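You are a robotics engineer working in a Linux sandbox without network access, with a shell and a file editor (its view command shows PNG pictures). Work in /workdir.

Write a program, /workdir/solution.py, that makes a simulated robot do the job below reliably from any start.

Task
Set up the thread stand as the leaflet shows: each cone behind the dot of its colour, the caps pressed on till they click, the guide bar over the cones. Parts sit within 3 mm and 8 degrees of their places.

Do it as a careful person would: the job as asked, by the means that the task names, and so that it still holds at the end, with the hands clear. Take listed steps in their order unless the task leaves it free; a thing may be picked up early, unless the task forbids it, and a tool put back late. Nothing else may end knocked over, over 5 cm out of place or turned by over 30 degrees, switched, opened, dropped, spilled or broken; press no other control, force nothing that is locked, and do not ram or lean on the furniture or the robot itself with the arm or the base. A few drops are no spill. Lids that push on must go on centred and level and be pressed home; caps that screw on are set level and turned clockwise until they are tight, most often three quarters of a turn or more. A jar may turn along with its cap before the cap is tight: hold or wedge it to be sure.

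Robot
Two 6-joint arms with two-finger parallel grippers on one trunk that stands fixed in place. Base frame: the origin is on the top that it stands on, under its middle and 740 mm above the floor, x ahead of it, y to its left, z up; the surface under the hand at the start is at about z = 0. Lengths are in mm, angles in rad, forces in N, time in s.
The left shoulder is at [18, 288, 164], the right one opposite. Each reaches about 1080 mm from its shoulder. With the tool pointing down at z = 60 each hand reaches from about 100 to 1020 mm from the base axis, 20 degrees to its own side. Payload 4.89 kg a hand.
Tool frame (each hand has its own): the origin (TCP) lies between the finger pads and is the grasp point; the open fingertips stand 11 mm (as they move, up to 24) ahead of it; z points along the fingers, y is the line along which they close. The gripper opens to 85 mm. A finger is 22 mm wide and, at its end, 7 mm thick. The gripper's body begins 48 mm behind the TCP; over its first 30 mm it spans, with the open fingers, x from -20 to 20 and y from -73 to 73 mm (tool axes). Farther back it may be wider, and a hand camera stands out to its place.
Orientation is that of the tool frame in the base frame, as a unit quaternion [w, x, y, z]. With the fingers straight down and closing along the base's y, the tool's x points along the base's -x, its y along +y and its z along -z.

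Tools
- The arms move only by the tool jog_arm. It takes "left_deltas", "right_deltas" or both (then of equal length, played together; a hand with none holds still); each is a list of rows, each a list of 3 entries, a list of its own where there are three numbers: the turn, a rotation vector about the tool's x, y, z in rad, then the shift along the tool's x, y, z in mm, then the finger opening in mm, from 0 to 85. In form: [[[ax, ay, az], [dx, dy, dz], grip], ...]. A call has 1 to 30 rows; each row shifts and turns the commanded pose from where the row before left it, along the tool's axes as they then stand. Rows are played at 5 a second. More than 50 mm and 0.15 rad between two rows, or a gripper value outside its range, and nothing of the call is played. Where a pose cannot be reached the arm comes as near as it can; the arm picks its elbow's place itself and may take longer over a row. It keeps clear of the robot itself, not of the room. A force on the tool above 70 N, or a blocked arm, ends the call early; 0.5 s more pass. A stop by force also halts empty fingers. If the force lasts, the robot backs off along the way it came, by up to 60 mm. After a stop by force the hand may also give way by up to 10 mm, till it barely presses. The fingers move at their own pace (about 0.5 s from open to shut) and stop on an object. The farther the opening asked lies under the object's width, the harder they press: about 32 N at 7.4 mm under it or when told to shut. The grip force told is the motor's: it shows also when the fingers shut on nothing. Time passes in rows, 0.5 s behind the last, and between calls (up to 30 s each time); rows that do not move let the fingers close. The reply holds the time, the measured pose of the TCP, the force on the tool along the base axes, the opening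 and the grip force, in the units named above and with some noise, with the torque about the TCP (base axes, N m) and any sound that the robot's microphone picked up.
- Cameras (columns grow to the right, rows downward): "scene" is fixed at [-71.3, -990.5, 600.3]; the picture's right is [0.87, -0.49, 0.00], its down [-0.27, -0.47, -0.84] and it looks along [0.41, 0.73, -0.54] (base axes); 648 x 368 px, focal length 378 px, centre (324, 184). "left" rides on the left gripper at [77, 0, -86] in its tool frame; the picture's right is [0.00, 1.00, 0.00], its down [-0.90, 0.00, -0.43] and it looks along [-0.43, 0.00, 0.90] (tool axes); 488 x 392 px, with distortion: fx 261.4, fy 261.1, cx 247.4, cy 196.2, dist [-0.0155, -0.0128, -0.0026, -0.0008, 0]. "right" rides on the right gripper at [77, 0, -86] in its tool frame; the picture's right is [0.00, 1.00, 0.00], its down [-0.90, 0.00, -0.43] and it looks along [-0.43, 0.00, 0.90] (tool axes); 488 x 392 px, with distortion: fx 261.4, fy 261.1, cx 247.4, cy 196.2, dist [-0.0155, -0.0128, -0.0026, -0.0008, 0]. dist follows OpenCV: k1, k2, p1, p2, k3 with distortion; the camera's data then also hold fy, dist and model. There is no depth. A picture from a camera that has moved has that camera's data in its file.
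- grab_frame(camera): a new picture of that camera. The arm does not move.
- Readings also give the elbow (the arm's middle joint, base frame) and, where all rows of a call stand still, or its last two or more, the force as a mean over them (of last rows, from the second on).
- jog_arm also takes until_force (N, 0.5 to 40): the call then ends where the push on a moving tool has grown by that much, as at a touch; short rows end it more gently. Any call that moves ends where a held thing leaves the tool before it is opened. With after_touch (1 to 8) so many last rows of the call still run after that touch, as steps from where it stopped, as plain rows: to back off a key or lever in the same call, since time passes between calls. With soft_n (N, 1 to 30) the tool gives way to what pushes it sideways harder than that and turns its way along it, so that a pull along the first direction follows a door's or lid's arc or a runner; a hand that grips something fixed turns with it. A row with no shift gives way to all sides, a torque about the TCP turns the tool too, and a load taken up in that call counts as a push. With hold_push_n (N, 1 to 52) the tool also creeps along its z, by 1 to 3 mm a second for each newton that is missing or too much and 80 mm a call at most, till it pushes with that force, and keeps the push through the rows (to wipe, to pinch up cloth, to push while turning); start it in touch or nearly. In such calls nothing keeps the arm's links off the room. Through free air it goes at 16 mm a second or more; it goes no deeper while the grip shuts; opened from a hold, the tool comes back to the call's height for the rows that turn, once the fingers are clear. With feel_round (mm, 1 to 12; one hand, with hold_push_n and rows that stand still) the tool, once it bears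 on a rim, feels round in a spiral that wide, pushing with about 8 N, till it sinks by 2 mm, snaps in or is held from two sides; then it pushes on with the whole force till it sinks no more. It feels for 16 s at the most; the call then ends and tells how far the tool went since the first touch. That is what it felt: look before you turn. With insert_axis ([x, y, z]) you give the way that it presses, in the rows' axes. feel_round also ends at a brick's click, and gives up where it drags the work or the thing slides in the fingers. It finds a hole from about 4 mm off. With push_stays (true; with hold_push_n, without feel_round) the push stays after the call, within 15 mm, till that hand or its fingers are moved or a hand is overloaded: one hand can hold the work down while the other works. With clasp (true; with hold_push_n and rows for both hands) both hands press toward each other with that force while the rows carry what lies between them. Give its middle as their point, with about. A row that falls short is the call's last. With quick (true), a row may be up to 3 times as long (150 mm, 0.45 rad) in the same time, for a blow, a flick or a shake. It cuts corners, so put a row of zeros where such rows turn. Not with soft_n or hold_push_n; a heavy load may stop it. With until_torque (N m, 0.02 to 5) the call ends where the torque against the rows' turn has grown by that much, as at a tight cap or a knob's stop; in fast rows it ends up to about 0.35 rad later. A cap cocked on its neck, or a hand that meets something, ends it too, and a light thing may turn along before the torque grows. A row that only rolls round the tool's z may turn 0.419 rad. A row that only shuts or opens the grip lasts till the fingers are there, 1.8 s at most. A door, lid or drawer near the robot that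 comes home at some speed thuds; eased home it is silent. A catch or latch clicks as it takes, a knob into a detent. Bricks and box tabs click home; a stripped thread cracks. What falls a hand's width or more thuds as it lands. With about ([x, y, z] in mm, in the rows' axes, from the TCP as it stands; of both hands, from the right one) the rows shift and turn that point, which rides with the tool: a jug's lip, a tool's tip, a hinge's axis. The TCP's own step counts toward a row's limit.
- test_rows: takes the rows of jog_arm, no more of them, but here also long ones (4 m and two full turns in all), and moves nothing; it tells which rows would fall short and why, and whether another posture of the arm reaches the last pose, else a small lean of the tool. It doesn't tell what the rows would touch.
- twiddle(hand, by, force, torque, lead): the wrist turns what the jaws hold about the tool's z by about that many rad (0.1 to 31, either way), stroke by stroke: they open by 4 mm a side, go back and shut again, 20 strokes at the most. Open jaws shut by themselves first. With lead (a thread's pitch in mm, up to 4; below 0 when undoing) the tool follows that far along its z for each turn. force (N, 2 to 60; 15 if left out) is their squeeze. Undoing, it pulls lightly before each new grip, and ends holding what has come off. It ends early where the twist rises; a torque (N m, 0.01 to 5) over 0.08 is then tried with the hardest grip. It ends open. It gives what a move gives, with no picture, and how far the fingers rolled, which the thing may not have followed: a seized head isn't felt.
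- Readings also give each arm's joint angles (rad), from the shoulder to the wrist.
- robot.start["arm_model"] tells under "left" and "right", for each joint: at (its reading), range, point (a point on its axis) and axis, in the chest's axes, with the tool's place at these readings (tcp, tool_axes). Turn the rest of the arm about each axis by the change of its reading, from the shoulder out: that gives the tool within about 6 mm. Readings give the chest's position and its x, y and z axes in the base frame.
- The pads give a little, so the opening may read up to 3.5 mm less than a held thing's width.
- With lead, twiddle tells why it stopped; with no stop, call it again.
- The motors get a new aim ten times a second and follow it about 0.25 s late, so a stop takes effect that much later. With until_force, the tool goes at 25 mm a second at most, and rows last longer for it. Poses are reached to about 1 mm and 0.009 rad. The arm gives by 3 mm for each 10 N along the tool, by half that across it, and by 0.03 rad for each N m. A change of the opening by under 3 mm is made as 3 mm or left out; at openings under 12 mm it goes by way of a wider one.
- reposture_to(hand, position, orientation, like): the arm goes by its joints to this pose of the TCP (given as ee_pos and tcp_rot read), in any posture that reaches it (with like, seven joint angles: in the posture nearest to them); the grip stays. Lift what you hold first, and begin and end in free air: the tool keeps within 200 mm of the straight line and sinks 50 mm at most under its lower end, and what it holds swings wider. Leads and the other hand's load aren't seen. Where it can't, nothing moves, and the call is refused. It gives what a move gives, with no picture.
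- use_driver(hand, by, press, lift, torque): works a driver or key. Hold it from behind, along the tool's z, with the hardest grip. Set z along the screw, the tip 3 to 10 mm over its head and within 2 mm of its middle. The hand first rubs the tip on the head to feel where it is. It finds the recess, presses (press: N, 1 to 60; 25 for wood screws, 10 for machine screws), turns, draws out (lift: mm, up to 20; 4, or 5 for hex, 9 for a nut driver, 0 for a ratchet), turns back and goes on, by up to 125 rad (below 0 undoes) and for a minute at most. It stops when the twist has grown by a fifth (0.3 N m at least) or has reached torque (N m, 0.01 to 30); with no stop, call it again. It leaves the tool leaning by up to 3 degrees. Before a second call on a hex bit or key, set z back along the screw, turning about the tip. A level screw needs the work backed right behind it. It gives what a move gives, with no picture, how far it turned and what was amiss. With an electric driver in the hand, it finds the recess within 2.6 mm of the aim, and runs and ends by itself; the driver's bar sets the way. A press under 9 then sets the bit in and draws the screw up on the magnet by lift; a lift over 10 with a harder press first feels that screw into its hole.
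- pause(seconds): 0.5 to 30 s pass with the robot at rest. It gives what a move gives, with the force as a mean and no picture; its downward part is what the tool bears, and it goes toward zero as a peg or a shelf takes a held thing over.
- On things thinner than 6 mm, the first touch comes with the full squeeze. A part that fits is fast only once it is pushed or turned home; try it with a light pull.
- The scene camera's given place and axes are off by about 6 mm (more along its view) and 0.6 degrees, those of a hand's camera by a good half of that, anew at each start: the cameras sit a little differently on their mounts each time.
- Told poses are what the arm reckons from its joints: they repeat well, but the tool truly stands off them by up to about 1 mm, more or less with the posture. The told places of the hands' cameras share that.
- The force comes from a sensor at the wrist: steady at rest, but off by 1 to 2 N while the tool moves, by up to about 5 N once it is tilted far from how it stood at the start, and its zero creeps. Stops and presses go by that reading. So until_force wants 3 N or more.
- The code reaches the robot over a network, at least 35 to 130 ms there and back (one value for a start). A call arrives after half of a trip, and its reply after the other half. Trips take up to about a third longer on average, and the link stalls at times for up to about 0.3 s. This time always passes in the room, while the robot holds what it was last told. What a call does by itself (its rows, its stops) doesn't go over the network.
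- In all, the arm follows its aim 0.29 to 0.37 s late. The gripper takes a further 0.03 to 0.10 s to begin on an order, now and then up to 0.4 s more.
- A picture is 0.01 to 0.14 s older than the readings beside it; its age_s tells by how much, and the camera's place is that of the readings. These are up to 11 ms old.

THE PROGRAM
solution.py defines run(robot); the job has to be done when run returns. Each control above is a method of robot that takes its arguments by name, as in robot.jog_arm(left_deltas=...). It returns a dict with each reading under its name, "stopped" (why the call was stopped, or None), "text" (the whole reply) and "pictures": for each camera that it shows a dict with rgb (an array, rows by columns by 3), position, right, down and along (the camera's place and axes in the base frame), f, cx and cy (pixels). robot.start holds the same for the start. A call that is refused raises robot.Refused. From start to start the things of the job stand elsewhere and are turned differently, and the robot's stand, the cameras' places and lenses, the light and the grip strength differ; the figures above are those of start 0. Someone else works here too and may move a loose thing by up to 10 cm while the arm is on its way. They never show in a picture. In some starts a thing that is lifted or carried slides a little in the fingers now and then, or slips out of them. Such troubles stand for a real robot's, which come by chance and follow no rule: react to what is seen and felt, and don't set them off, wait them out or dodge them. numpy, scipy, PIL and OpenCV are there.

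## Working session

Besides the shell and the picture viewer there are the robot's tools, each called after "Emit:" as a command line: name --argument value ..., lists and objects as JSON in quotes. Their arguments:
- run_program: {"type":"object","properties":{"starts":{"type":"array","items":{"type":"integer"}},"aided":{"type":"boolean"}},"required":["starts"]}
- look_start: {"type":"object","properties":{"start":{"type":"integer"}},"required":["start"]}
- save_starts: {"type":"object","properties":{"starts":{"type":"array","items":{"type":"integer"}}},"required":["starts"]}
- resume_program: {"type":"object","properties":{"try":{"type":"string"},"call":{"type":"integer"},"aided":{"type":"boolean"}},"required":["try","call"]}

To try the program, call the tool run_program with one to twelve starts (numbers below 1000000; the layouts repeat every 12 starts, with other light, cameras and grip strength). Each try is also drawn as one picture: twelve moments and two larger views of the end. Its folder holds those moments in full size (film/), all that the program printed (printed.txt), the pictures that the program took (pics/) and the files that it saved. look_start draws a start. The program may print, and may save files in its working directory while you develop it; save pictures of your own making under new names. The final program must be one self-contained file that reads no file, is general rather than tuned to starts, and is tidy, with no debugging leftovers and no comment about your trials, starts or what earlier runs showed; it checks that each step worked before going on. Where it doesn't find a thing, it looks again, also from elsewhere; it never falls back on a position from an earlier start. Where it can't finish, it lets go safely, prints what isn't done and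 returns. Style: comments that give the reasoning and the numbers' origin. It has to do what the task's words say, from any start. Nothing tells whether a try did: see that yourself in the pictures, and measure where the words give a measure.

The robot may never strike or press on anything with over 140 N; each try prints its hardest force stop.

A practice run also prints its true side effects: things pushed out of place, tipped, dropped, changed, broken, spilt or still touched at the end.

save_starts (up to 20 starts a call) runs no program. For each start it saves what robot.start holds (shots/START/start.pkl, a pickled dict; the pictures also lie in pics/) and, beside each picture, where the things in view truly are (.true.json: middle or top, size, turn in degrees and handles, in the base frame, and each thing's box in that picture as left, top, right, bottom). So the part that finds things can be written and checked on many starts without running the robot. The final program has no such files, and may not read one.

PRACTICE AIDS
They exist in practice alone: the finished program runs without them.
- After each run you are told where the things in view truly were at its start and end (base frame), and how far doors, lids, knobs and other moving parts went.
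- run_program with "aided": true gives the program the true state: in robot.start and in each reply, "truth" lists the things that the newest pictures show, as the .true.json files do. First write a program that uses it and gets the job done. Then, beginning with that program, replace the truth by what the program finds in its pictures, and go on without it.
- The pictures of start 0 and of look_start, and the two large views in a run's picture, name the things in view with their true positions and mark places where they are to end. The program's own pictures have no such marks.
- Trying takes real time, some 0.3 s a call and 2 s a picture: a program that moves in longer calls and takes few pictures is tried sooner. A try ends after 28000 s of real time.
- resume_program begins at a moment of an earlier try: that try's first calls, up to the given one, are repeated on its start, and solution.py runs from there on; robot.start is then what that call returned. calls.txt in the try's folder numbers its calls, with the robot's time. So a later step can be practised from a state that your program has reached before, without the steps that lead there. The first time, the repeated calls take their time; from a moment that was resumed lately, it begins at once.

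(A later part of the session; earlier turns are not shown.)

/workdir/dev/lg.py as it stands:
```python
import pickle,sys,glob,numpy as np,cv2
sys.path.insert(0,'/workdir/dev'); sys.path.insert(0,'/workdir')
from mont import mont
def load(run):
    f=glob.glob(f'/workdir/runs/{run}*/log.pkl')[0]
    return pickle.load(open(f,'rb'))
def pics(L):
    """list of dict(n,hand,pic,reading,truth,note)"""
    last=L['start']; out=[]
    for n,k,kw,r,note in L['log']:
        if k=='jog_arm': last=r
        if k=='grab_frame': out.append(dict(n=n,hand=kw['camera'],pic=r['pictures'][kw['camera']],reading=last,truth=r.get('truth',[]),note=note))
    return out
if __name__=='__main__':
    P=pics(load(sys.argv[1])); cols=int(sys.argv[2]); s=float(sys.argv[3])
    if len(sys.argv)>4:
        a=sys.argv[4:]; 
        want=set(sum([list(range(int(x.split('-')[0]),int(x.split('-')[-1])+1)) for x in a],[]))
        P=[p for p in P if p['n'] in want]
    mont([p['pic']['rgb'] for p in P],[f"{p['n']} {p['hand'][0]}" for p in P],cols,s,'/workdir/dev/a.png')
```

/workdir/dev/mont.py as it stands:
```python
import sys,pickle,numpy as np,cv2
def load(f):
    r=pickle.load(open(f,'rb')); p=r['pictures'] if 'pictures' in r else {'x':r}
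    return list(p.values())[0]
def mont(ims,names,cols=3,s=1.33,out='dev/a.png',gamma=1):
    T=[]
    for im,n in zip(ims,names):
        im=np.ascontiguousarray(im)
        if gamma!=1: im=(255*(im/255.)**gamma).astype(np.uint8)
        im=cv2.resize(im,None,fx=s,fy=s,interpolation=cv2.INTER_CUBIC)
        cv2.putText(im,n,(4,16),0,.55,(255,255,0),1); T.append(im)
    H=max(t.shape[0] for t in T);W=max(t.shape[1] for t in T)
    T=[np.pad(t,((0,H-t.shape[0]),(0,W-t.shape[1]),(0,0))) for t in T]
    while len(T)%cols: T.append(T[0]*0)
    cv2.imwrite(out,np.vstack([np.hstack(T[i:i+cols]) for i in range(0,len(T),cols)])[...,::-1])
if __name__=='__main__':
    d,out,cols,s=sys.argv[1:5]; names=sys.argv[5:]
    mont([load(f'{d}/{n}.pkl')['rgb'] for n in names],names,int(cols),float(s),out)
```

```bash
cd /workdir && cat > dev/ev.py <<'EOF'
# ev.py RUN... : troubles, pecks and large in-hand shifts with the truth around them
from lg import *
NAME={'pad':'felt pad','holder':'cone holder','cap':'spool cap','mast':'square mast','bar':'thread guide bar',**{c:c+' thread cone' for c in('red','green','blue','yellow')}}
for run in sys.argv[1:]:
    L=load(run); print('==',run); last=None; hand='left'
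    for n,k,kw,r,notes in L['log']:
        for t in notes:
            if t[0]=='trouble':
                p=np.array(last[hand+'_ee_pos']); T=[u for u in last.get('truth',[]) if u['name']==NAME[t[1]]]
                u=min(T,key=lambda u:np.linalg.norm(p-u['centre'])) if T else None
                print(n,'T',t[2][:50],'| tcp',p.round().astype(int).tolist(),u and (np.int_(u['centre']).tolist(),u['tilt']))
            if t[0]=='peck': print(n,'peck',t[1],t[2],np.round(t[3],1))
            if t[0]=='load' and (np.abs(t[3][:3]).max()>1.6 or abs(t[3][3])>.02 or t[4]<.5): print(n,'load',t[1],np.round(t[3],2),round(t[4],2))
            if t[0]=='seat' and (abs(t[2])>1.6 or (t[1]=='cap' and not t[3])): print(n,'seat',t[1],round(t[2],1),t[3])
        if k=='jog_arm':
            last=r; hand='left' if 'left_deltas' in kw else 'right'
            for l in r['text'].split('\n'):
                if ('heard' in l and 'snap' not in l) or 'leant' in l: print(n,l[:90])
EOF
python3 dev/ev.py 018_start37 018_start40 018_start41 018_start42 018_start43 018_start44 018_start45 018_start46 018_start47 | cut -c1-130
```

```text
== 018_start37
146 T the pad is not where it was | tcp [119, 551, 27] ([173, 478, 5], 0)
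474 seat cap -2.1 1
496 seat cap -2.1 1
== 018_start40
485 seat cap -1.7 1
555 seat cap -1.6 1
== 018_start41
101 T the pad is not where it was | tcp [123, 147, 22] ([135, 216, 5], 0)
201 T the pad slipped out of the fingers | tcp [362, 475, 63] ([362, 474, 5], 0)
351 T the holder sticks on its pin | tcp [402, 132, 131] ([396, 131, 99], 1)
== 018_start42
194 T the pad slipped out of the fingers | tcp [132, 210, 65] ([127, 210, 5], 0)
410 T the pad slipped out of the fingers | tcp [323, -93, 106] ([321, -93, 23], 0)
669 seat red 5.6 0
669 T the red stops 5.6 mm over its seat | tcp [323, -91, 132] ([322, -92, 84], 0)
771 heard: thud
774 T the yellow slipped out of the fingers | tcp [479, -165, 266] ([486, -254, 53], 0)
1152 peck mast (0, 0) [ 0.4  0.3 16.9]
1158 peck mast (0, 0) [ 0.7  0.5 17.2]
1164 peck mast (2, 0) [ 2.   0.3 17.4]
1170 peck mast (-2, 0) [-2.7 -0.3 17.3]
1176 peck mast (1, 1.8) [ 0.7  1.7 17.6]
1178 load mast [-1.66  0.19 -0.42  0.01] 0.64
1182 peck mast (-1, -1.8) [-0.1 -1.6 17.9]
1188 peck mast (1, -1.8) [ 0.6 -2.  17.7]
1194 peck mast (-1, 1.8) [-1.4  1.6 17.8]
1200 peck mast (4, 0) [ 4.3  0.4 18.1]
1206 peck mast (-4, 0) [-4.2  0.3 17.5]
1207 T the mast does not go in | tcp [369, -49, 269] ([367, -50, 161], 1)
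1280 T the fingers shut to 0.0 mm on the mast | tcp [372, -470, 200] ([481, -492, 26], 101)
1328 T the fingers shut to 0.0 mm on the mast | tcp [371, -469, 200] ([481, -492, 26], 101)
1376 T the fingers shut to 0.0 mm on the mast | tcp [372, -469, 200] ([481, -492, 26], 101)
1424 T the fingers shut to 0.0 mm on the mast | tcp [372, -470, 200] ([481, -492, 26], 101)
1472 T the fingers shut to 0.0 mm on the mast | tcp [372, -470, 200] ([481, -492, 26], 101)
== 018_start43
275 T the holder is not where it was | tcp [265, -351, 56] ([317, -308, 24], 0)
608 peck mast (0, 0) [ 0.4  2.3 -0.1]
== 018_start44
== 018_start45
102 T the pad slipped out of the fingers | tcp [68, 91, 48] ([68, 91, 5], 0)
150 T the pad is not where it was | tcp [68, 91, 23] ([11, 157, 5], 0)
659 peck cap (0, 0) [ 0.3 -0.2 -3.5]
== 018_start46
112 heard: thud
115 T the pad slipped out of the fingers | tcp [330, -79, 169] ([325, -77, 23], 0)
388 T the holder is not where it was | tcp [498, -453, 54] ([532, -396, 24], 0)
612 T the green slipped out of the fingers | tcp [487, 175, 136] ([486, 177, 53], 0)
719 T the cap slipped out of the fingers | tcp [192, -262, 71] ([279, 304, 8], 0)
== 018_start47
267 load blue [ 0.14  0.46 -0.01  0.01] 0.5
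```

```bash
cd /workdir && cat > dev/tt.py <<'EOF'
# tt.py RUN kind lo hi : tool and nearest true thing per jog
from lg import *
from scipy.spatial.transform import Rotation as R
NAME={'pad':'felt pad','holder':'cone holder','cap':'spool cap','mast':'square mast','bar':'thread guide bar',**{c:c+' thread cone' for c in('red','green','blue','yellow')}}
L=load(sys.argv[1]); print('==',*sys.argv[1:])
for n,k,kw,r,notes in L['log']:
    if int(sys.argv[3])<=n<=int(sys.argv[4]):
        for t in notes:
            if t[0]=='load': print('   load',np.round(t[3],2),round(t[4],2))
        if k=='jog_arm':
            h='left' if 'left_deltas' in kw else 'right'; p=np.array(r[h+'_ee_pos']); T=[u for u in r.get('truth',[]) if u['name']==NAME[sys.argv[2]]]
            u=min(T,key=lambda u:np.linalg.norm(p-u['centre'])) if T else None
            w,x,y,z=r[h+'_tcp_rot']; M=R.from_quat([x,y,z,w]).as_matrix()
            print(n,f"t{r['t']:.1f}",h[0],len(kw[h+'_deltas']),p.round().astype(int),f"tilt{np.arccos(-M[2,2]):.2f} w{r[h+'_width']} f{r[h+'_gripper_force']} Fz{r[h+'_contact_force'][2]}",u and ((u['centre']-p).round().astype(int).tolist(),u['tilt']),(r['stopped'] or '').split('): ')[-1][:20])
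EOF
python3 dev/tt.py 018_start41 pad 196 201; python3 dev/tt.py 018_start42 pad 189 194; python3 dev/tt.py 018_start45 pad 97 102;  python3 dev/tt.py 018_start42 red 655 670; python3 dev/tt.py 018_start42 yellow 765 773; python3 dev/tt.py 018_start42 mast 1143 1152; python3 dev/tt.py 018_start46 green 607 612; python3 dev/tt.py 018_start46 pad 104 114; python3 dev/tt.py 018_start41 holder 340 351
```

```text
== 018_start41 pad 196 201
196 t260.6 l 3 [362 475  23] tilt0.00 w46.8 f2.2 Fz0.3 ([0, 0, -18], 0) 
197 t261.9 l 3 [362 475  23] tilt0.00 w46.8 f2.1 Fz0.5 ([0, 0, -18], 0) 
198 t264.2 l 5 [362 475  63] tilt0.00 w46.4 f0.0 Fz-0.7 ([0, -1, -58], 0) the held thing left 
199 t265.5 l 3 [362 475  63] tilt0.00 w46.4 f0.0 Fz-1.1 ([0, -1, -58], 0) 
200 t266.8 l 3 [362 475  63] tilt0.00 w46.4 f0.0 Fz-0.8 ([0, -1, -58], 0) 
== 018_start42 pad 189 194
189 t98.6 l 3 [132 210  25] tilt0.30 w46.7 f2.0 Fz1.8 ([-5, 0, -20], 0) 
190 t99.9 l 3 [132 210  25] tilt0.30 w46.7 f2.0 Fz1.3 ([-5, 0, -20], 0) 
191 t101.7 l 5 [131 210  64] tilt0.30 w46.4 f0.0 Fz-0.8 ([-4, 0, -59], 0) the held thing left 
192 t103.0 l 3 [132 210  65] tilt0.30 w46.4 f0.1 Fz-1.1 ([-4, 0, -60], 0) 
193 t104.4 l 3 [132 210  65] tilt0.30 w46.4 f0.1 Fz-1.0 ([-4, 0, -60], 0) 
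== 018_start45 pad 97 102
97 t126.7 l 3 [68 91 22] tilt0.00 w47.5 f4.4 Fz0.8 ([0, 0, -17], 0) the held thing left 
98 t127.8 l 3 [68 91 22] tilt0.00 w47.1 f2.0 Fz0.4 ([0, 0, -17], 0) the held thing left 
99 t129.1 l 5 [68 91 48] tilt0.00 w47.5 f0.1 Fz-0.5 ([0, 0, -43], 0) the held thing left 
100 t130.5 l 3 [68 91 48] tilt0.00 w47.5 f0.1 Fz-0.5 ([0, 0, -43], 0) 
101 t131.8 l 3 [68 91 48] tilt0.00 w47.5 f0.1 Fz-0.5 ([0, 0, -43], 0) 
== 018_start42 red 655 670
656 t520.7 r 3 [ 390 -315   95] tilt0.00 w43.5 f43.9 Fz-0.1 ([-1, -1, -42], 0) 
657 t522.0 r 3 [ 390 -315   95] tilt0.00 w43.5 f43.6 Fz0.1 ([-1, -1, -42], 0) 
658 t523.8 r 5 [ 390 -315  134] tilt0.00 w43.5 f43.9 Fz-1.5 ([-2, -1, -42], 0) 
660 t526.8 r 11 [322 -92 266] tilt0.00 w43.5 f43.4 Fz-1.1 ([0, -1, -42], 0) 
   load [ 0.15 -0.41 -0.04  0.01] 0.67
662 t527.8 r 1 [322 -92 262] tilt0.01 w43.5 f44.5 Fz-1.0 ([0, -1, -42], 0) 
663 t528.8 r 1 [321 -92 256] tilt0.01 w43.5 f43.6 Fz-1.0 ([0, 0, -43], 0) 
664 t529.8 r 1 [322 -92 248] tilt0.01 w43.5 f44.1 Fz-0.8 ([0, 0, -42], 0) 
665 t532.1 r 8 [322 -92 237] tilt0.01 w43.5 f43.4 Fz-1.0 ([0, 0, -42], 0) 
   load [-0.13  0.1  -0.    0.  ] 0.69
667 t537.2 r 21 [322 -91 132] tilt0.01 w42.3 f40.0 Fz-1.4 ([0, -1, -48], 0) 
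668 t538.5 r 11 [323 -91 132] tilt0.01 w42.3 f39.9 Fz0.3 ([-1, -1, -48], 0) the force on the too
670 t539.9 r 3 [323 -91 132] tilt0.01 w42.3 f39.7 Fz-0.2 ([-1, -1, -48], 0) 
== 018_start42 yellow 765 773
765 t667.0 r 12 [ 494 -356   95] tilt0.00 w57.7 f0.0 Fz-0.2 ([-1, 0, -42], 0) 
767 t668.7 r 3 [ 494 -356   95] tilt0.00 w44.7 f43.6 Fz-0.1 ([-1, 0, -42], 0) 
768 t670.0 r 3 [ 494 -356   95] tilt0.00 w44.7 f43.8 Fz-0.2 ([-1, 0, -42], 0) 
769 t671.8 r 5 [ 494 -356  135] tilt0.00 w44.7 f43.7 Fz-1.6 ([-1, 0, -43], 0) 
771 t674.3 r 18 [ 479 -165  266] tilt0.01 w0.0 f32.3 Fz-0.2 ([7, -89, -213], 0) the held thing left 
772 t675.6 r 3 [ 479 -165  266] tilt0.01 w0.0 f32.7 Fz-0.2 ([7, -89, -213], 0) 
773 t677.0 r 3 [ 479 -165  266] tilt0.01 w0.0 f32.5 Fz-0.1 ([7, -89, -213], 0) 
== 018_start42 mast 1143 1152
1143 t898.6 r 3 [ 371 -471  202] tilt0.00 w11.9 f43.9 Fz0.4 ([-1, 0, -90], 0) 
1144 t900.3 r 5 [ 371 -471  241] tilt0.01 w11.9 f43.4 Fz-1.4 ([-1, 0, -108], 0) 
1146 t904.3 r 16 [377 -50 270] tilt0.01 w11.9 f43.4 Fz-1.1 ([-1, 0, -107], 0) 
   load [-0.95 -0.23 -0.06 -0.01] 0.67
1148 t905.4 r 1 [376 -50 266] tilt0.01 w11.9 f44.0 Fz-0.7 ([-2, 0, -107], 1) 
1149 t906.5 r 1 [377 -50 264] tilt0.01 w11.9 f44.0 Fz1.2 ([-2, 0, -107], 1) the force on the too
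1150 t907.6 r 2 [377 -49 265] tilt0.01 w11.9 f43.9 Fz1.0 ([-2, 0, -108], 1) the force on the too
1151 t908.8 r 8 [377 -50 264] tilt0.01 w11.9 f44.0 Fz0.8 ([-2, 0, -108], 1) the force on the too
1152 t909.8 r 1 [377 -49 269] tilt0.02 w11.9 f43.8 Fz-1.0 ([-2, -2, -107], 1) 
== 018_start46 green 607 612
607 t570.9 l 3 [488 175  96] tilt0.00 w44.9 f24.6 Fz-0.5 ([-3, 1, -43], 0) 
608 t572.2 l 3 [488 175  96] tilt0.00 w44.9 f24.3 Fz-0.6 ([-3, 1, -43], 0) 
609 t574.0 l 5 [487 175 136] tilt0.00 w7.2 f4.1 Fz-0.6 ([-1, 2, -83], 0) the held thing left 
610 t575.4 l 3 [487 175 136] tilt0.00 w0.0 f19.0 Fz-0.4 ([-1, 2, -83], 0) 
611 t576.7 l 3 [487 175 136] tilt0.00 w0.0 f18.6 Fz-0.6 ([-1, 2, -83], 0) 
== 018_start46 pad 104 114
104 t127.1 l 3 [207 308  27] tilt0.30 w47.5 f2.5 Fz2.5 ([-2, 4, -23], 1) 
105 t128.8 l 5 [206 308  66] tilt0.30 w47.2 f2.0 Fz-1.2 ([-2, 4, -22], 0) 
107 t132.7 l 15 [329 -78 198] tilt0.31 w47.2 f2.5 Fz-1.0 ([-4, 4, -23], 1) 
   load [0.15 0.33 0.13 0.  ] 0.86
109 t133.8 l 1 [329 -78 194] tilt0.31 w47.2 f2.6 Fz-0.6 ([-4, 3, -22], 1) 
110 t134.8 l 1 [328 -78 188] tilt0.31 w47.2 f2.8 Fz-0.5 ([-4, 3, -23], 1) 
111 t135.9 l 1 [329 -79 180] tilt0.31 w47.2 f1.9 Fz-0.4 ([-4, 3, -23], 1) 
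112 t138.1 l 8 [330 -79 169] tilt0.31 w46.0 f0.1 Fz-0.7 ([-4, 2, -146], 0) the held thing left 
113 t139.4 l 3 [330 -79 169] tilt0.31 w46.0 f0.1 Fz-0.5 ([-5, 2, -146], 0) 
114 t140.8 l 3 [330 -79 169] tilt0.31 w46.0 f0.1 Fz-0.3 ([-5, 2, -146], 0) 
== 018_start41 holder 340 351
340 t459.0 r 3 [ 188 -351   56] tilt0.55 w28.4 f30.4 Fz-0.5 ([-6, -2, -32], 0) 
341 t460.7 r 5 [ 188 -351   96] tilt0.55 w28.4 f30.3 Fz-1.1 ([-6, -2, -32], 0) 
343 t465.4 r 19 [402 133 226] tilt0.55 w28.4 f30.4 Fz-1.0 ([-6, -1, -32], 0) 
   load [ 0.03 -0.16  0.04  0.  ] 0.88
345 t466.5 r 1 [403 132 223] tilt0.55 w28.4 f30.6 Fz-0.7 ([-7, -1, -33], 0) 
346 t467.6 r 1 [403 133 218] tilt0.54 w28.4 f31.1 Fz-1.1 ([-7, -1, -32], 0) 
347 t468.6 r 1 [402 132 209] tilt0.54 w28.4 f31.1 Fz-1.2 ([-6, -1, -32], 0) 
348 t471.0 r 8 [402 132 198] tilt0.54 w28.4 f30.6 Fz-0.9 ([-6, -1, -33], 0) 
   load [-0.04  0.2  -0.02  0.  ] 0.96
350 t474.9 r 23 [402 132 131] tilt0.54 w28.0 f30.5 Fz-1.5 ([-6, -1, -32], 1) the force on the too
```

```bash
cd /workdir && python3 - <<'EOF'
import sys; sys.path.insert(0,'dev')
from lg import *
P={p['n']:p for p in pics(load('018_start42'))}
ns=[n for n in P if 1240<n<1280 and P[n]['hand']=='right']; print(ns)
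Q={p['n']:p for p in pics(load('018_start41'))}
sel=[P[1147]]+[P[n] for n in ns if n in ns[:5]]
print([n for n in P if 1207<n<1280])
ims=[p['pic']['rgb'] for p in sel]+[Q[351]['pic']['rgb']]
mont(ims,[str(p['n']) for p in sel]+['41:351'],3,1,'dev/a.png')
EOF
```

```text
[1241, 1244, 1247, 1273, 1276]
[1235, 1238, 1241, 1244, 1247, 1253, 1256, 1259, 1262, 1265, 1268, 1273, 1276]
```

View /workdir/dev/a.png

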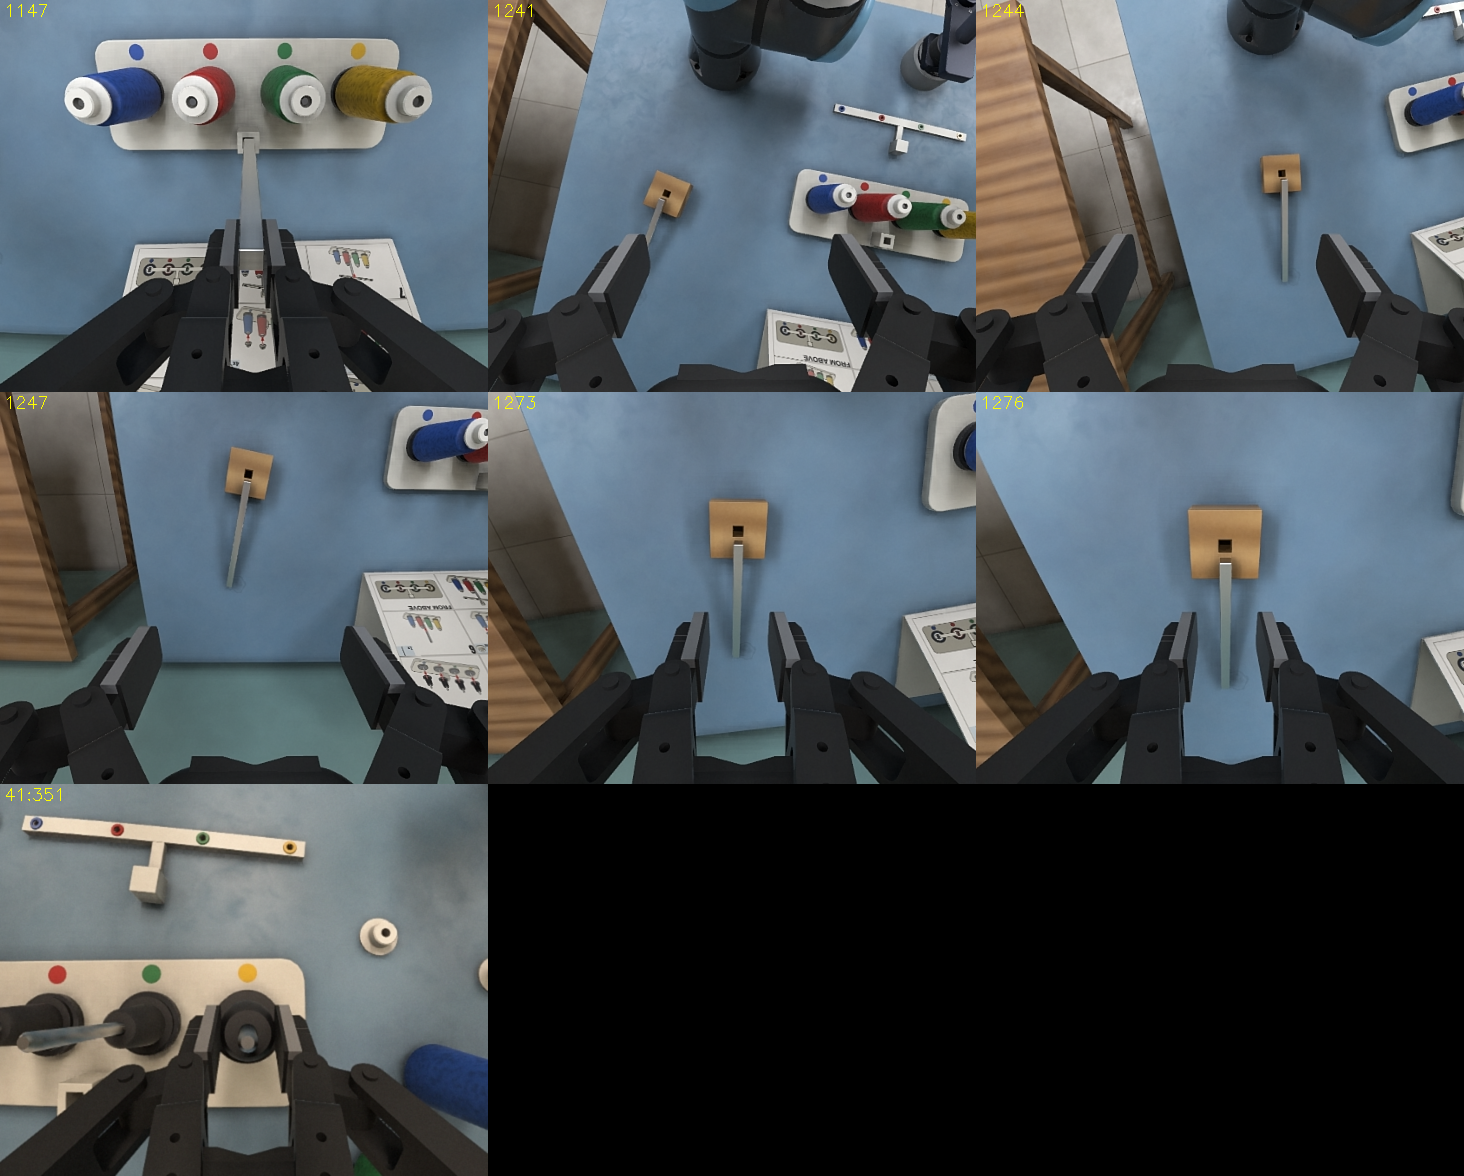

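```bash
cd /workdir && cat > dev/st.py <<'EOF'
from lg import *
import collections,os
D=collections.defaultdict(list)
for run in sorted(sum([glob.glob('/workdir/runs/'+a+'*') for a in sys.argv[1:]],[])):
    for n,k,kw,r,notes in load(os.path.basename(run))['log']:
        for t in notes:
            kind='cone' if t[1] in('red','green','blue','yellow') else t[1]
            if t[0]=='check': D['check match',kind].append(t[3]); D['check share',kind].append(t[5]); D['check dz',kind].append(t[4][2])
            if t[0]=='load': D['load share',kind].append(t[4])
            if t[0]=='seat': D['seat',kind].append(t[2])
            if t[0]=='locate' and len(t)>4:
                if kind!='mast': D['locate match',kind].append(t[3])
                D['locate share',kind].append(t[4])
for k in sorted(D):
    v=np.sort(D[k]); print(*k,len(v),'low',' '.join(f'{x:.2f}' for x in v[:9]),f'| med {np.median(v):.2f} max {v[-1]:.2f}')
EOF
python3 dev/st.py 018 | sed 's/ 0\./ ./g'
```

```text
check dz bar 8 low .74 .81 .89 .92 .99 1.15 1.19 1.24 | med .96 max 1.24
check dz cap 37 low .50 .55 .64 .73 .85 .87 .98 .99 1.01 | med 1.19 max 1.84
check dz cone 39 low -0.91 -0.74 -0.73 -0.60 -0.60 -0.35 -0.35 -0.23 -0.23 | med .20 max 1.19
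check dz holder 39 low .10 .12 .13 .17 .17 .19 .25 .25 .27 | med .50 max 1.29
check dz pad 42 low -1.64 -1.30 -1.19 -1.17 -1.17 -1.12 -1.11 -1.11 -1.11 | med -0.86 max -0.23
check match bar 8 low .56 .56 .59 .61 .63 .68 .70 .71 | med .62 max .71
check match cap 37 low .07 .55 .71 .78 .80 .83 .83 .83 .83 | med .87 max .91
check match cone 39 low .00 .00 .00 .60 .62 .62 .66 .69 .71 | med .82 max .89
check match holder 39 low .00 .00 .06 .47 .53 .53 .53 .56 .56 | med .59 max .69
check match pad 42 low .00 .00 .00 .00 .00 .00 .75 .81 .81 | med .85 max .87
check share bar 8 low .84 .89 .90 .91 .91 .92 .92 .93 | med .91 max .93
check share cap 37 low .18 .75 .81 .83 .84 .84 .85 .85 .85 | med .88 max .94
check share cone 39 low .22 .25 .28 .66 .66 .67 .67 .68 .68 | med .73 max .80
check share holder 39 low .22 .27 .33 .40 .40 .41 .42 .42 .44 | med .52 max .69
check share pad 42 low .08 .11 .12 .13 .14 .15 .83 .84 .85 | med .87 max .92
load share bar 16 low .75 .79 .84 .86 .90 .91 .92 .92 .93 | med .92 max .94
load share cap 73 low .60 .62 .66 .67 .68 .69 .69 .69 .69 | med .82 max .93
load share cone 74 low .50 .52 .55 .59 .60 .60 .60 .61 .61 | med .67 max .79
load share holder 74 low .50 .53 .81 .82 .83 .84 .85 .88 .88 | med .95 max 1.00
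load share mast 27 low .61 .64 .65 .66 .67 .67 .69 .69 .72 | med .76 max .93
load share pad 71 low .64 .71 .72 .73 .73 .73 .74 .74 .75 | med .83 max .93
locate match bar 16 low .80 .83 .86 .88 .88 .92 .92 .93 .93 | med .93 max .97
locate match block 28 low .87 .88 .88 .89 .89 .89 .89 .89 .89 | med .89 max .92
locate match cap 74 low .56 .60 .60 .62 .65 .70 .75 .76 .77 | med .89 max .92
locate match cone 78 low .76 .77 .83 .86 .87 .89 .91 .91 .91 | med .94 max .95
locate match holder 76 low .74 .80 .84 .85 .86 .87 .87 .88 .89 | med .93 max .95
locate match pad 81 low .52 .64 .66 .68 .70 .71 .72 .75 .75 | med .92 max .96
locate share bar 16 low .77 .84 .85 .85 .87 .89 .91 .93 .95 | med .94 max .98
locate share block 28 low .71 .72 .72 .73 .73 .73 .73 .73 .73 | med .77 max .95
locate share cap 74 low .75 .76 .77 .77 .78 .78 .78 .79 .79 | med .83 max 1.00
locate share cone 78 low .70 .70 .70 .70 .70 .71 .71 .71 .71 | med .83 max .94
locate share holder 76 low .89 .94 .94 .95 .95 .95 .95 .95 .95 | med .98 max 1.00
locate share mast 41 low .27 .30 .36 .36 .36 .37 .37 .38 .43 | med .66 max .87
locate share pad 81 low .65 .72 .75 .76 .76 .79 .79 .80 .80 | med .88 max 1.00
seat bar 8 low 1.10 1.18 1.24 1.24 1.33 1.44 1.49 1.49 | med 1.28 max 1.49
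seat cap 36 low -2.11 -2.10 -1.66 -1.61 -1.55 -1.32 -1.25 -1.12 -1.06 | med -0.61 max 1.06
seat cone 37 low -0.81 -0.51 -0.50 -0.43 -0.19 -0.07 -0.00 .03 .16 | med .42 max 5.61
seat mast 8 low -1.04 -0.78 -0.46 -0.34 -0.25 -0.25 -0.21 -0.13 | med -0.29 max -0.13
```

```bash
cd /workdir; ls dev dev/src; wc -l dev/src/*.py; cat dev/build.sh; cat dev/src/00_head.py dev/src/05_things.py dev/src/10_arm.py
```

```text
dev:
a.png
b.png
ba1.py
build.sh
c.png
c1.py
dbg.py
dims.py
e1.py
e2.py
e3.py
e4.py
e5.py
e6.py
e7.py
e8.py
e9.py
ev.py
geo.py
lg.py
lib0.py
lib1.py
m2.py
meas.py
mont.py
off.py
old.py
res.py
scenes.png
sol.py
src
st.py
t1.py
t2.py
t3.py
t4.py
t5.py
tr.py
tt.py
x1.py
x2.py
xr.py

dev/src:
00_head.py
05_things.py
10_arm.py
20_view.py
30_find.py
40_measure.py
50_room.py
60_job.py
   43 dev/src/00_head.py
   91 dev/src/05_things.py
  200 dev/src/10_arm.py
  154 dev/src/20_view.py
  102 dev/src/30_find.py
  115 dev/src/40_measure.py
   53 dev/src/50_room.py
  440 dev/src/60_job.py
 1198 total
#!/bin/bash
# build.sh [final|extra files...]
cd /workdir
if [ "$1" = final ]; then cat dev/src/*.py > solution.py; else cat dev/src/*.py "$@" dev/dbg.py > solution.py; fi
cat dev/src/*.py > dev/sol.py
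"""Sets up the thread stand in the leaflet's order: felt pads, cone holders, cones, caps, mast, guide bar.

The hand cameras survey the table and are calibrated on the stand's four dots. Each part is then looked at
from close by, taken with a grip that clears its neighbours, measured in the fingers and lowered under a force
guard. Lengths are in mm, angles in rad, forces in N. Sizes of parts and of the hand were measured in pictures
of the hand cameras; those of the arm come from its joint model.
"""
import itertools
from dataclasses import dataclass

import cv2
import numpy as np
from scipy.optimize import least_squares
from scipy.spatial.transform import Rotation

UP = np.array([0.0, 0.0, 1.0])
DOWN = np.diag([-1.0, 1.0, -1.0])      # tool axes with the fingers down and the camera on the robot's side


class Trouble(Exception):
    """A step did not go as it should; the message says what was seen or felt."""


def turn(vector):
    return Rotation.from_rotvec(vector).as_matrix()


def turn_vector(matrix):
    return Rotation.from_matrix(matrix).as_rotvec()


def wrap(angle, period=2 * np.pi):
    return (angle + period / 2) % period - period / 2


def unit(vector):
    return vector / np.linalg.norm(vector, axis=-1, keepdims=True)


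def box_corners(x, y, z):
    return np.array(list(itertools.product(x, y, z)), float)


# ---------------------------------------------------------------------------------------------------------------
# The things of the job. Each is a few convex pieces, which serve both to find it and to keep clear of it.
# ---------------------------------------------------------------------------------------------------------------

TABLE, GREY, WHITE, WOOD, RED, GREEN, BLUE, YELLOW, METAL, HIDDEN = range(10)
THREADS = {RED: 'red', GREEN: 'green', BLUE: 'blue', YELLOW: 'yellow'}

# The stand's frame: origin on the table midway between the dots, x from the dots to the pins, y along the row.
ROW = np.array([-127.5, -42.5, 42.5, 127.5])
PLATE_TOP, DOT_Z, DOT_RADIUS = 18.0, 18.6, 8.0
PIN_X, PIN_TOP = 43.0, 149.0
SOCKET_X, SOCKET_TOP = 98.0, 52.0
MAST_LENGTH, MAST_IN_BLOCK = 210.0, 6.0        # the mast's foot stands 6 over the table while it is in its block
EYE_X, EYE_Z = -55.0, 9.7                      # the bar's eyes, from the foot of its hub


def circle(radius, z, middle=(0, 0), count=40):
    angle = np.arange(count) * 2 * np.pi / count
    return np.c_[middle[0] + radius * np.cos(angle), middle[1] + radius * np.sin(angle), np.full(count, z)]


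def drum(*rings, middle=(0, 0)):
    return np.vstack([circle(radius, z, middle) for radius, z in rings])


def cone_pieces(colour):
    return [(colour, drum((28, 7), (21, 93), (19.7, 95.5))), (WHITE, drum((11, 95.5), (11, 105)))]


PIECES = {
    'pad': [(GREY, drum((27, 0), (27, 9)))],
    'holder': [(GREY, drum((23, 0), (23, 4))), (GREY, drum((17.2, 4), (13.5, 42.5), (11.4, 47)))],
    'cap': [(WHITE, drum((18, 2), (18, 3))), (WHITE, drum((11, 3), (11, 15), (10.3, 16)))],
    'block': [(WOOD, box_corners((-34.3, 34.3), (-34.3, 34.3), (0, 36)))],
    'mast': [(METAL, box_corners((-6, 6), (-6, 6), (0, MAST_LENGTH)))],
    'bar': [(WHITE, box_corners((-12, 12), (-12, 12), (0, 26))), (WHITE, box_corners((-47, -12), (-6, 6), (0, 10))),
            (WHITE, box_corners((-63, -47), (-142, 142), (0, 10)))],
    'stand': [(WHITE, np.vstack([drum((20, 0), (20, PLATE_TOP), middle=(x, y)) for x in (7, 95) for y in (-158, 158)])),
              (WHITE, box_corners((SOCKET_X - 13, SOCKET_X + 13), (-13, 13), (PLATE_TOP, SOCKET_TOP)))]
             + [(METAL, drum((4, PLATE_TOP), (4, PIN_TOP), middle=(PIN_X, y))) for y in ROW],
    # The leaflet leans back from its foot; in eight strips its slope shows in the map of heights.
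    'leaflet': [(WHITE, np.array([[x * 135, y, x * 265] for x in (i / 8, (i + 1) / 8) for y in (-210, 210)]))
                for i in range(8)] + [(METAL, box_corners((135, 195), (-210, 210), (0, 265)))],
    **{name: cone_pieces(colour) for colour, name in THREADS.items()},
}

# Rims on top of a part: they show even against a background of the part's own colour.
RIMS = {
    'pad': [circle(4.6, 9)],
    'holder': [circle(4.4, 47)],
    'cap': [circle(4.2, 16), circle(10.3, 16)],
    'mast': [box_corners((-6, 6), (-6, 6), (MAST_LENGTH,))],
    'bar': [circle(6.5, EYE_Z, (EYE_X, y)) for y in ROW],
    **{name: [circle(8.3, 105), circle(11, 105)] for name in THREADS.values()},
}


def frame_of(point, matrix=np.eye(3)):
    frame = np.eye(4)
    frame[:3, :3], frame[:3, 3] = matrix, point
    return frame


def upright(point, yaw=0.0):
    return frame_of(point, turn(yaw * UP))


def placed(frame, points):
    """Points of a frame (or of each of several) in the frame's parent."""
    return np.asarray(points, float) @ np.swapaxes(frame[..., :3, :3], -1, -2) + (
        frame[:3, 3] if frame.ndim == 2 else frame[:, None, :3, 3])


@dataclass(eq=False)
class Thing:
    kind: str
    frame: np.ndarray                  # origin in the middle of its underside, z up when it stands as it should
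    match: float = 1.0                 # how much of its outline the pictures bear out

    @property
    def point(self):
        return self.frame[:3, 3]

    @property
    def yaw(self):
        return np.arctan2(self.frame[1, 0], self.frame[0, 0])

    def pieces(self):
        return [placed(self.frame, points) for _, points in PIECES[self.kind]]


# ---------------------------------------------------------------------------------------------------------------
# The robot. A pose is (x, y, z, yaw, tilt): the fingers always close along a level line, yaw turns the tool about
# the vertical, and tilt leans it so that its camera comes over the fingers.
# ---------------------------------------------------------------------------------------------------------------

ARM_FOOT = (60.0, 420.0)               # x and |y| of an arm's first axis
SHOULDER_Z, UPPER_ARM, FOREARM = 164.0, 425.0, 392.0
SHOULDER_ASIDE, WRIST_ASIDE = 138.0, 134.0     # from the arm's plane, toward the robot's middle
WRIST_LINK, WRIST_TO_TCP = 100.0, 242.0
ROW_SHIFT, ROW_TURN = 45.0, 0.135      # a tenth under jog_arm's limits
POST = [(np.array([0.0, 0, 0]), np.array([0.0, 0, 40]), 52), (np.array([55.0, 0, 85]), np.array([-90.0, 0, 85]), 38),
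        (np.array([10.0, 0, 100]), np.array([-250.0, 0, 700]), 35)]       # the camera post between the arms


def capsule_points(start, end, spacing=25):
    return np.linspace(start, end, 2 + int(np.linalg.norm(end - start) / spacing))


def pose(point, yaw=0.0, tilt=0.0):
    return np.array([*point, yaw, tilt], float)


def raised(q, height):
    return q + [0, 0, height, 0, 0]


def axes(q):
    return turn(q[3] * UP) @ turn([0, q[4], 0]) @ DOWN


def fingertip(opening):
    """How far the fingertips stand ahead of the TCP; the linkage draws them back as it opens."""
    return np.interp(opening, [12, 24, 40, 54, 70, 85], [24.5, 24.2, 22.5, 20.3, 16.3, 11.1])


def hand_pieces(opening):
    """The hand as convex pieces in the tool frame: each is two cross-sections of four corners."""
    half, tip = opening / 2, fingertip(opening)

    def section(width, y0, y1, z):
        return box_corners((-width, width), (y0, y1), (z,))

    finger = [section(11, half, half + 7.5, tip), section(11, half, half + 14, tip - 33),
              section(19, half + 3, half + 31, tip - 43), section(20, 8, 73, -72), section(20, 8, 70, -95)]
    pieces = [np.array([a, b]) * [1, side, 1] for a, b in zip(finger, finger[1:]) for side in (1, -1)]
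    for x, y, z in (((-20, 20), 45, (-48, -100)),       # palm
                    ((-58, -20), 19, (-83, -120)),      # plug box
                    ((60, 97), 17, (-84, -118))):       # camera
        pieces.append(np.array([box_corners(x, (-y, y), (level,)) for level in z]))
    return pieces


def hand_points(opening):
    """Points all over the hand, at most 8 mm apart, so that not even a pin can pass between them."""
    points = []
    for piece in hand_pieces(opening):
        c = piece.reshape(2, 2, 2, 3)
        weights = []
        for axis in range(3):
            length = np.linalg.norm(np.diff(c, axis=axis), axis=-1).max()
            t = np.linspace(0, 1, int(length / 8) + 2)
            weights.append(np.c_[1 - t, t])
        grid = np.einsum('ai,bj,ck,ijkd->abcd', *weights, c)
        skin = np.ones(grid.shape[:3], bool)
        skin[1:-1, 1:-1, 1:-1] = False
        points.append(grid[skin])
    return np.vstack(points)


class Arm:
    """One arm with its camera. jog_arm adds its rows to the pose last commanded, so that pose is tracked here."""

    def __init__(self, robot, hand):
        self.robot, self.hand = robot, hand
        self.side = 1 if hand == 'left' else -1
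        self.foot = np.array([ARM_FOOT[0], self.side * ARM_FOOT[1], 0.0])
        self.reply = robot.start
        self.point, self.axes = self.measured()
        self.opening = float(np.clip(self.width, 0, 85))
        self.clicks = 0                # how many the microphone has told during this arm's moves
        self.load = None               # the thing in the fingers, in the tool frame
        self.mount = np.zeros(6)       # shift and turn of the camera from its told place, in its own axes
        self.table_tint, self.table_light = None, 4.7      # how this camera shows the table; learnt from its pictures

    @property
    def width(self):
        return self.reply[self.hand + '_width']

    @property
    def q(self):
        """The commanded pose, with the yaw counted so that the last joint stays within half a turn of its middle."""
        yaw = np.arctan2(-self.axes[0, 1], self.axes[1, 1])
        tilt = np.arctan2(self.axes[2, 0], -self.axes[2, 2])
        return self.unwound(pose(self.point, yaw, tilt))

    def measured(self):
        w, x, y, z = self.reply[self.hand + '_tcp_rot']
        return np.array(self.reply[self.hand + '_ee_pos'], float), Rotation.from_quat([x, y, z, w]).as_matrix()

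    def wrist(self, q):
        """Distance and bearing of the wrist from the arm's foot, and the bearing of the arm's plane."""
        offset = q[:3] - WRIST_TO_TCP * axes(q)[:, 2] - self.foot
        distance, bearing = np.hypot(*offset[:2]), np.arctan2(offset[1], offset[0])
        return distance, bearing, bearing + self.side * np.arcsin(min(1.0, WRIST_ASIDE / distance))

    def unwound(self, q):
        plane = self.wrist(q)[2]
        return pose(q[:3], plane + wrap(q[3] - plane), q[4])

    def links(self, q):
        """The arm at a pose, elbow up, as capsules (end, end, radius); None if it is out of reach."""
        plane = self.wrist(q)[2]
        out = np.array([np.cos(plane), np.sin(plane), 0])
        inward = self.side * np.cross(out, UP)
        along = axes(q)[:, 2]
        wrist = q[:3] - WRIST_TO_TCP * along
        joint = wrist - WRIST_LINK * unit(self.side * np.cross(inward, along))
        shoulder = self.foot + SHOULDER_Z * UP
        reach, rise = (joint - shoulder) @ out, joint[2] - SHOULDER_Z
        span = np.hypot(reach, rise)
        if not 125 < span < UPPER_ARM + FOREARM - 10:
            return None
        angle = np.arctan2(rise, reach) + np.arccos((span ** 2 + UPPER_ARM ** 2 - FOREARM ** 2) / (2 * span * UPPER_ARM))
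        elbow = shoulder + UPPER_ARM * (np.cos(angle) * out + np.sin(angle) * UP)
        aside = SHOULDER_ASIDE * inward
        return [(self.foot, shoulder, 76), (shoulder, shoulder + 1.15 * aside, 62), (shoulder + aside, elbow + aside, 55),
                (elbow, elbow + 1.1 * aside, 58), (elbow, joint - WRIST_ASIDE * inward, 42),
                (joint - (WRIST_ASIDE + 15) * inward, joint, 42), (joint, wrist, 42),
                (wrist - 20 * along, q[:3] - 125 * along, 42)]

    def sweep(self, start, goal):
        """Poses from start to goal that swing the wrist round the arm's foot, so it never cuts across the arm."""
        (r0, b0, _), (r1, b1, _) = self.wrist(start), self.wrist(goal)
        count = 1 + int(max(np.hypot(r1 - r0, max(r0, r1) * (b1 - b0)) / 40, np.linalg.norm((goal - start)[3:]) / 0.13))
        path = []
        for t in np.linspace(0, 1, count + 1):
            q = start + t * (goal - start)
            r, b = r0 + t * (r1 - r0), b0 + t * (b1 - b0)
            q[:2] = self.foot[:2] + r * np.array([np.cos(b), np.sin(b)]) + WRIST_TO_TCP * axes(q)[:2, 2]
            path.append(q)
        return path

    def rows(self, path):
        """One row for each pose of a path."""
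        point, frame, rows = self.point, self.axes, []
        for q in path:
            rows.append([turn_vector(frame.T @ axes(q)).tolist(), (frame.T @ (q[:3] - point)).tolist(), self.opening])
            point, frame = q[:3], axes(q)
        return {self.hand + '_deltas': rows}

    def can_follow(self, path):
        """Asks the robot whether the path is in reach and clear of the robot itself."""
        keep = np.unique(np.linspace(len(path) - 1, 0, 30).round().astype(int))
        try:
            return 'fall short' not in self.robot.test_rows(**self.rows([path[i] for i in keep]))['text']
        except self.robot.Refused:
            return False

    def follow(self, path, step=ROW_SHIFT, guard=None):
        """Moves through the poses. Returns True if a touch of `guard` newtons ended the move."""
        todo, last = [], self.q
        for q in path:
            change = np.r_[q[:3] - last[:3], wrap(q[3:] - last[3:])]
            count = 1 + int(max(np.linalg.norm(change[:3]) / step, np.linalg.norm(change[3:]) / ROW_TURN))
            todo += list(np.linspace(last, last + change, count + 1)[1:])
            last = todo[-1]
        while todo:
            batch, todo = todo[:30], todo[30:]
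            self.reply = self.robot.jog_arm(**self.rows(batch), **({'until_force': guard} if guard else {}))
            self.point, self.axes = self.measured()
            self.clicks += 'snap' in self.reply['text']
            stopped = self.reply['stopped'] or ''
            if 'left the tool' in stopped:
                # That is also told when one finger loses its light touch of a pad, so the grip itself is asked.
                if self.load and not self.holds():
                    raise Trouble(f'the {self.load.kind} slipped out of the fingers')
                todo = batch[1 + np.argmin([np.linalg.norm(q[:3] - self.point) for q in batch]):] + todo
            elif guard and 'force' in stopped:
                return True
            elif stopped or np.linalg.norm(self.point - batch[-1][:3]) > 6:
                raise Trouble(stopped or f'the {self.hand} arm fell short of its aim')
            else:
                # The arm rests within about 1 mm and 0.009 rad of its aim, on either side: leaning a little toward
                # each reading keeps the tracked pose from drifting.
                self.point = 0.75 * batch[-1][:3] + 0.25 * self.point
                self.axes = axes(batch[-1]) @ turn(0.25 * turn_vector(axes(batch[-1]).T @ self.axes))
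        return False

    def grip(self, opening):
        """Three still rows let the fingers settle. Returns the opening that they came to."""
        self.opening = float(opening)
        self.reply = self.robot.jog_arm(**{self.hand + '_deltas': [[[0, 0, 0], [0, 0, 0], self.opening]] * 3})
        return self.width

    def holds(self):
        """Whether something is between the fingers. Empty, they show under 0.4 N unless they are shut."""
        for _ in range(2):
            if self.grip(self.opening) > 5 and self.reply[self.hand + '_gripper_force'] > 1:
                return True
        return False
```

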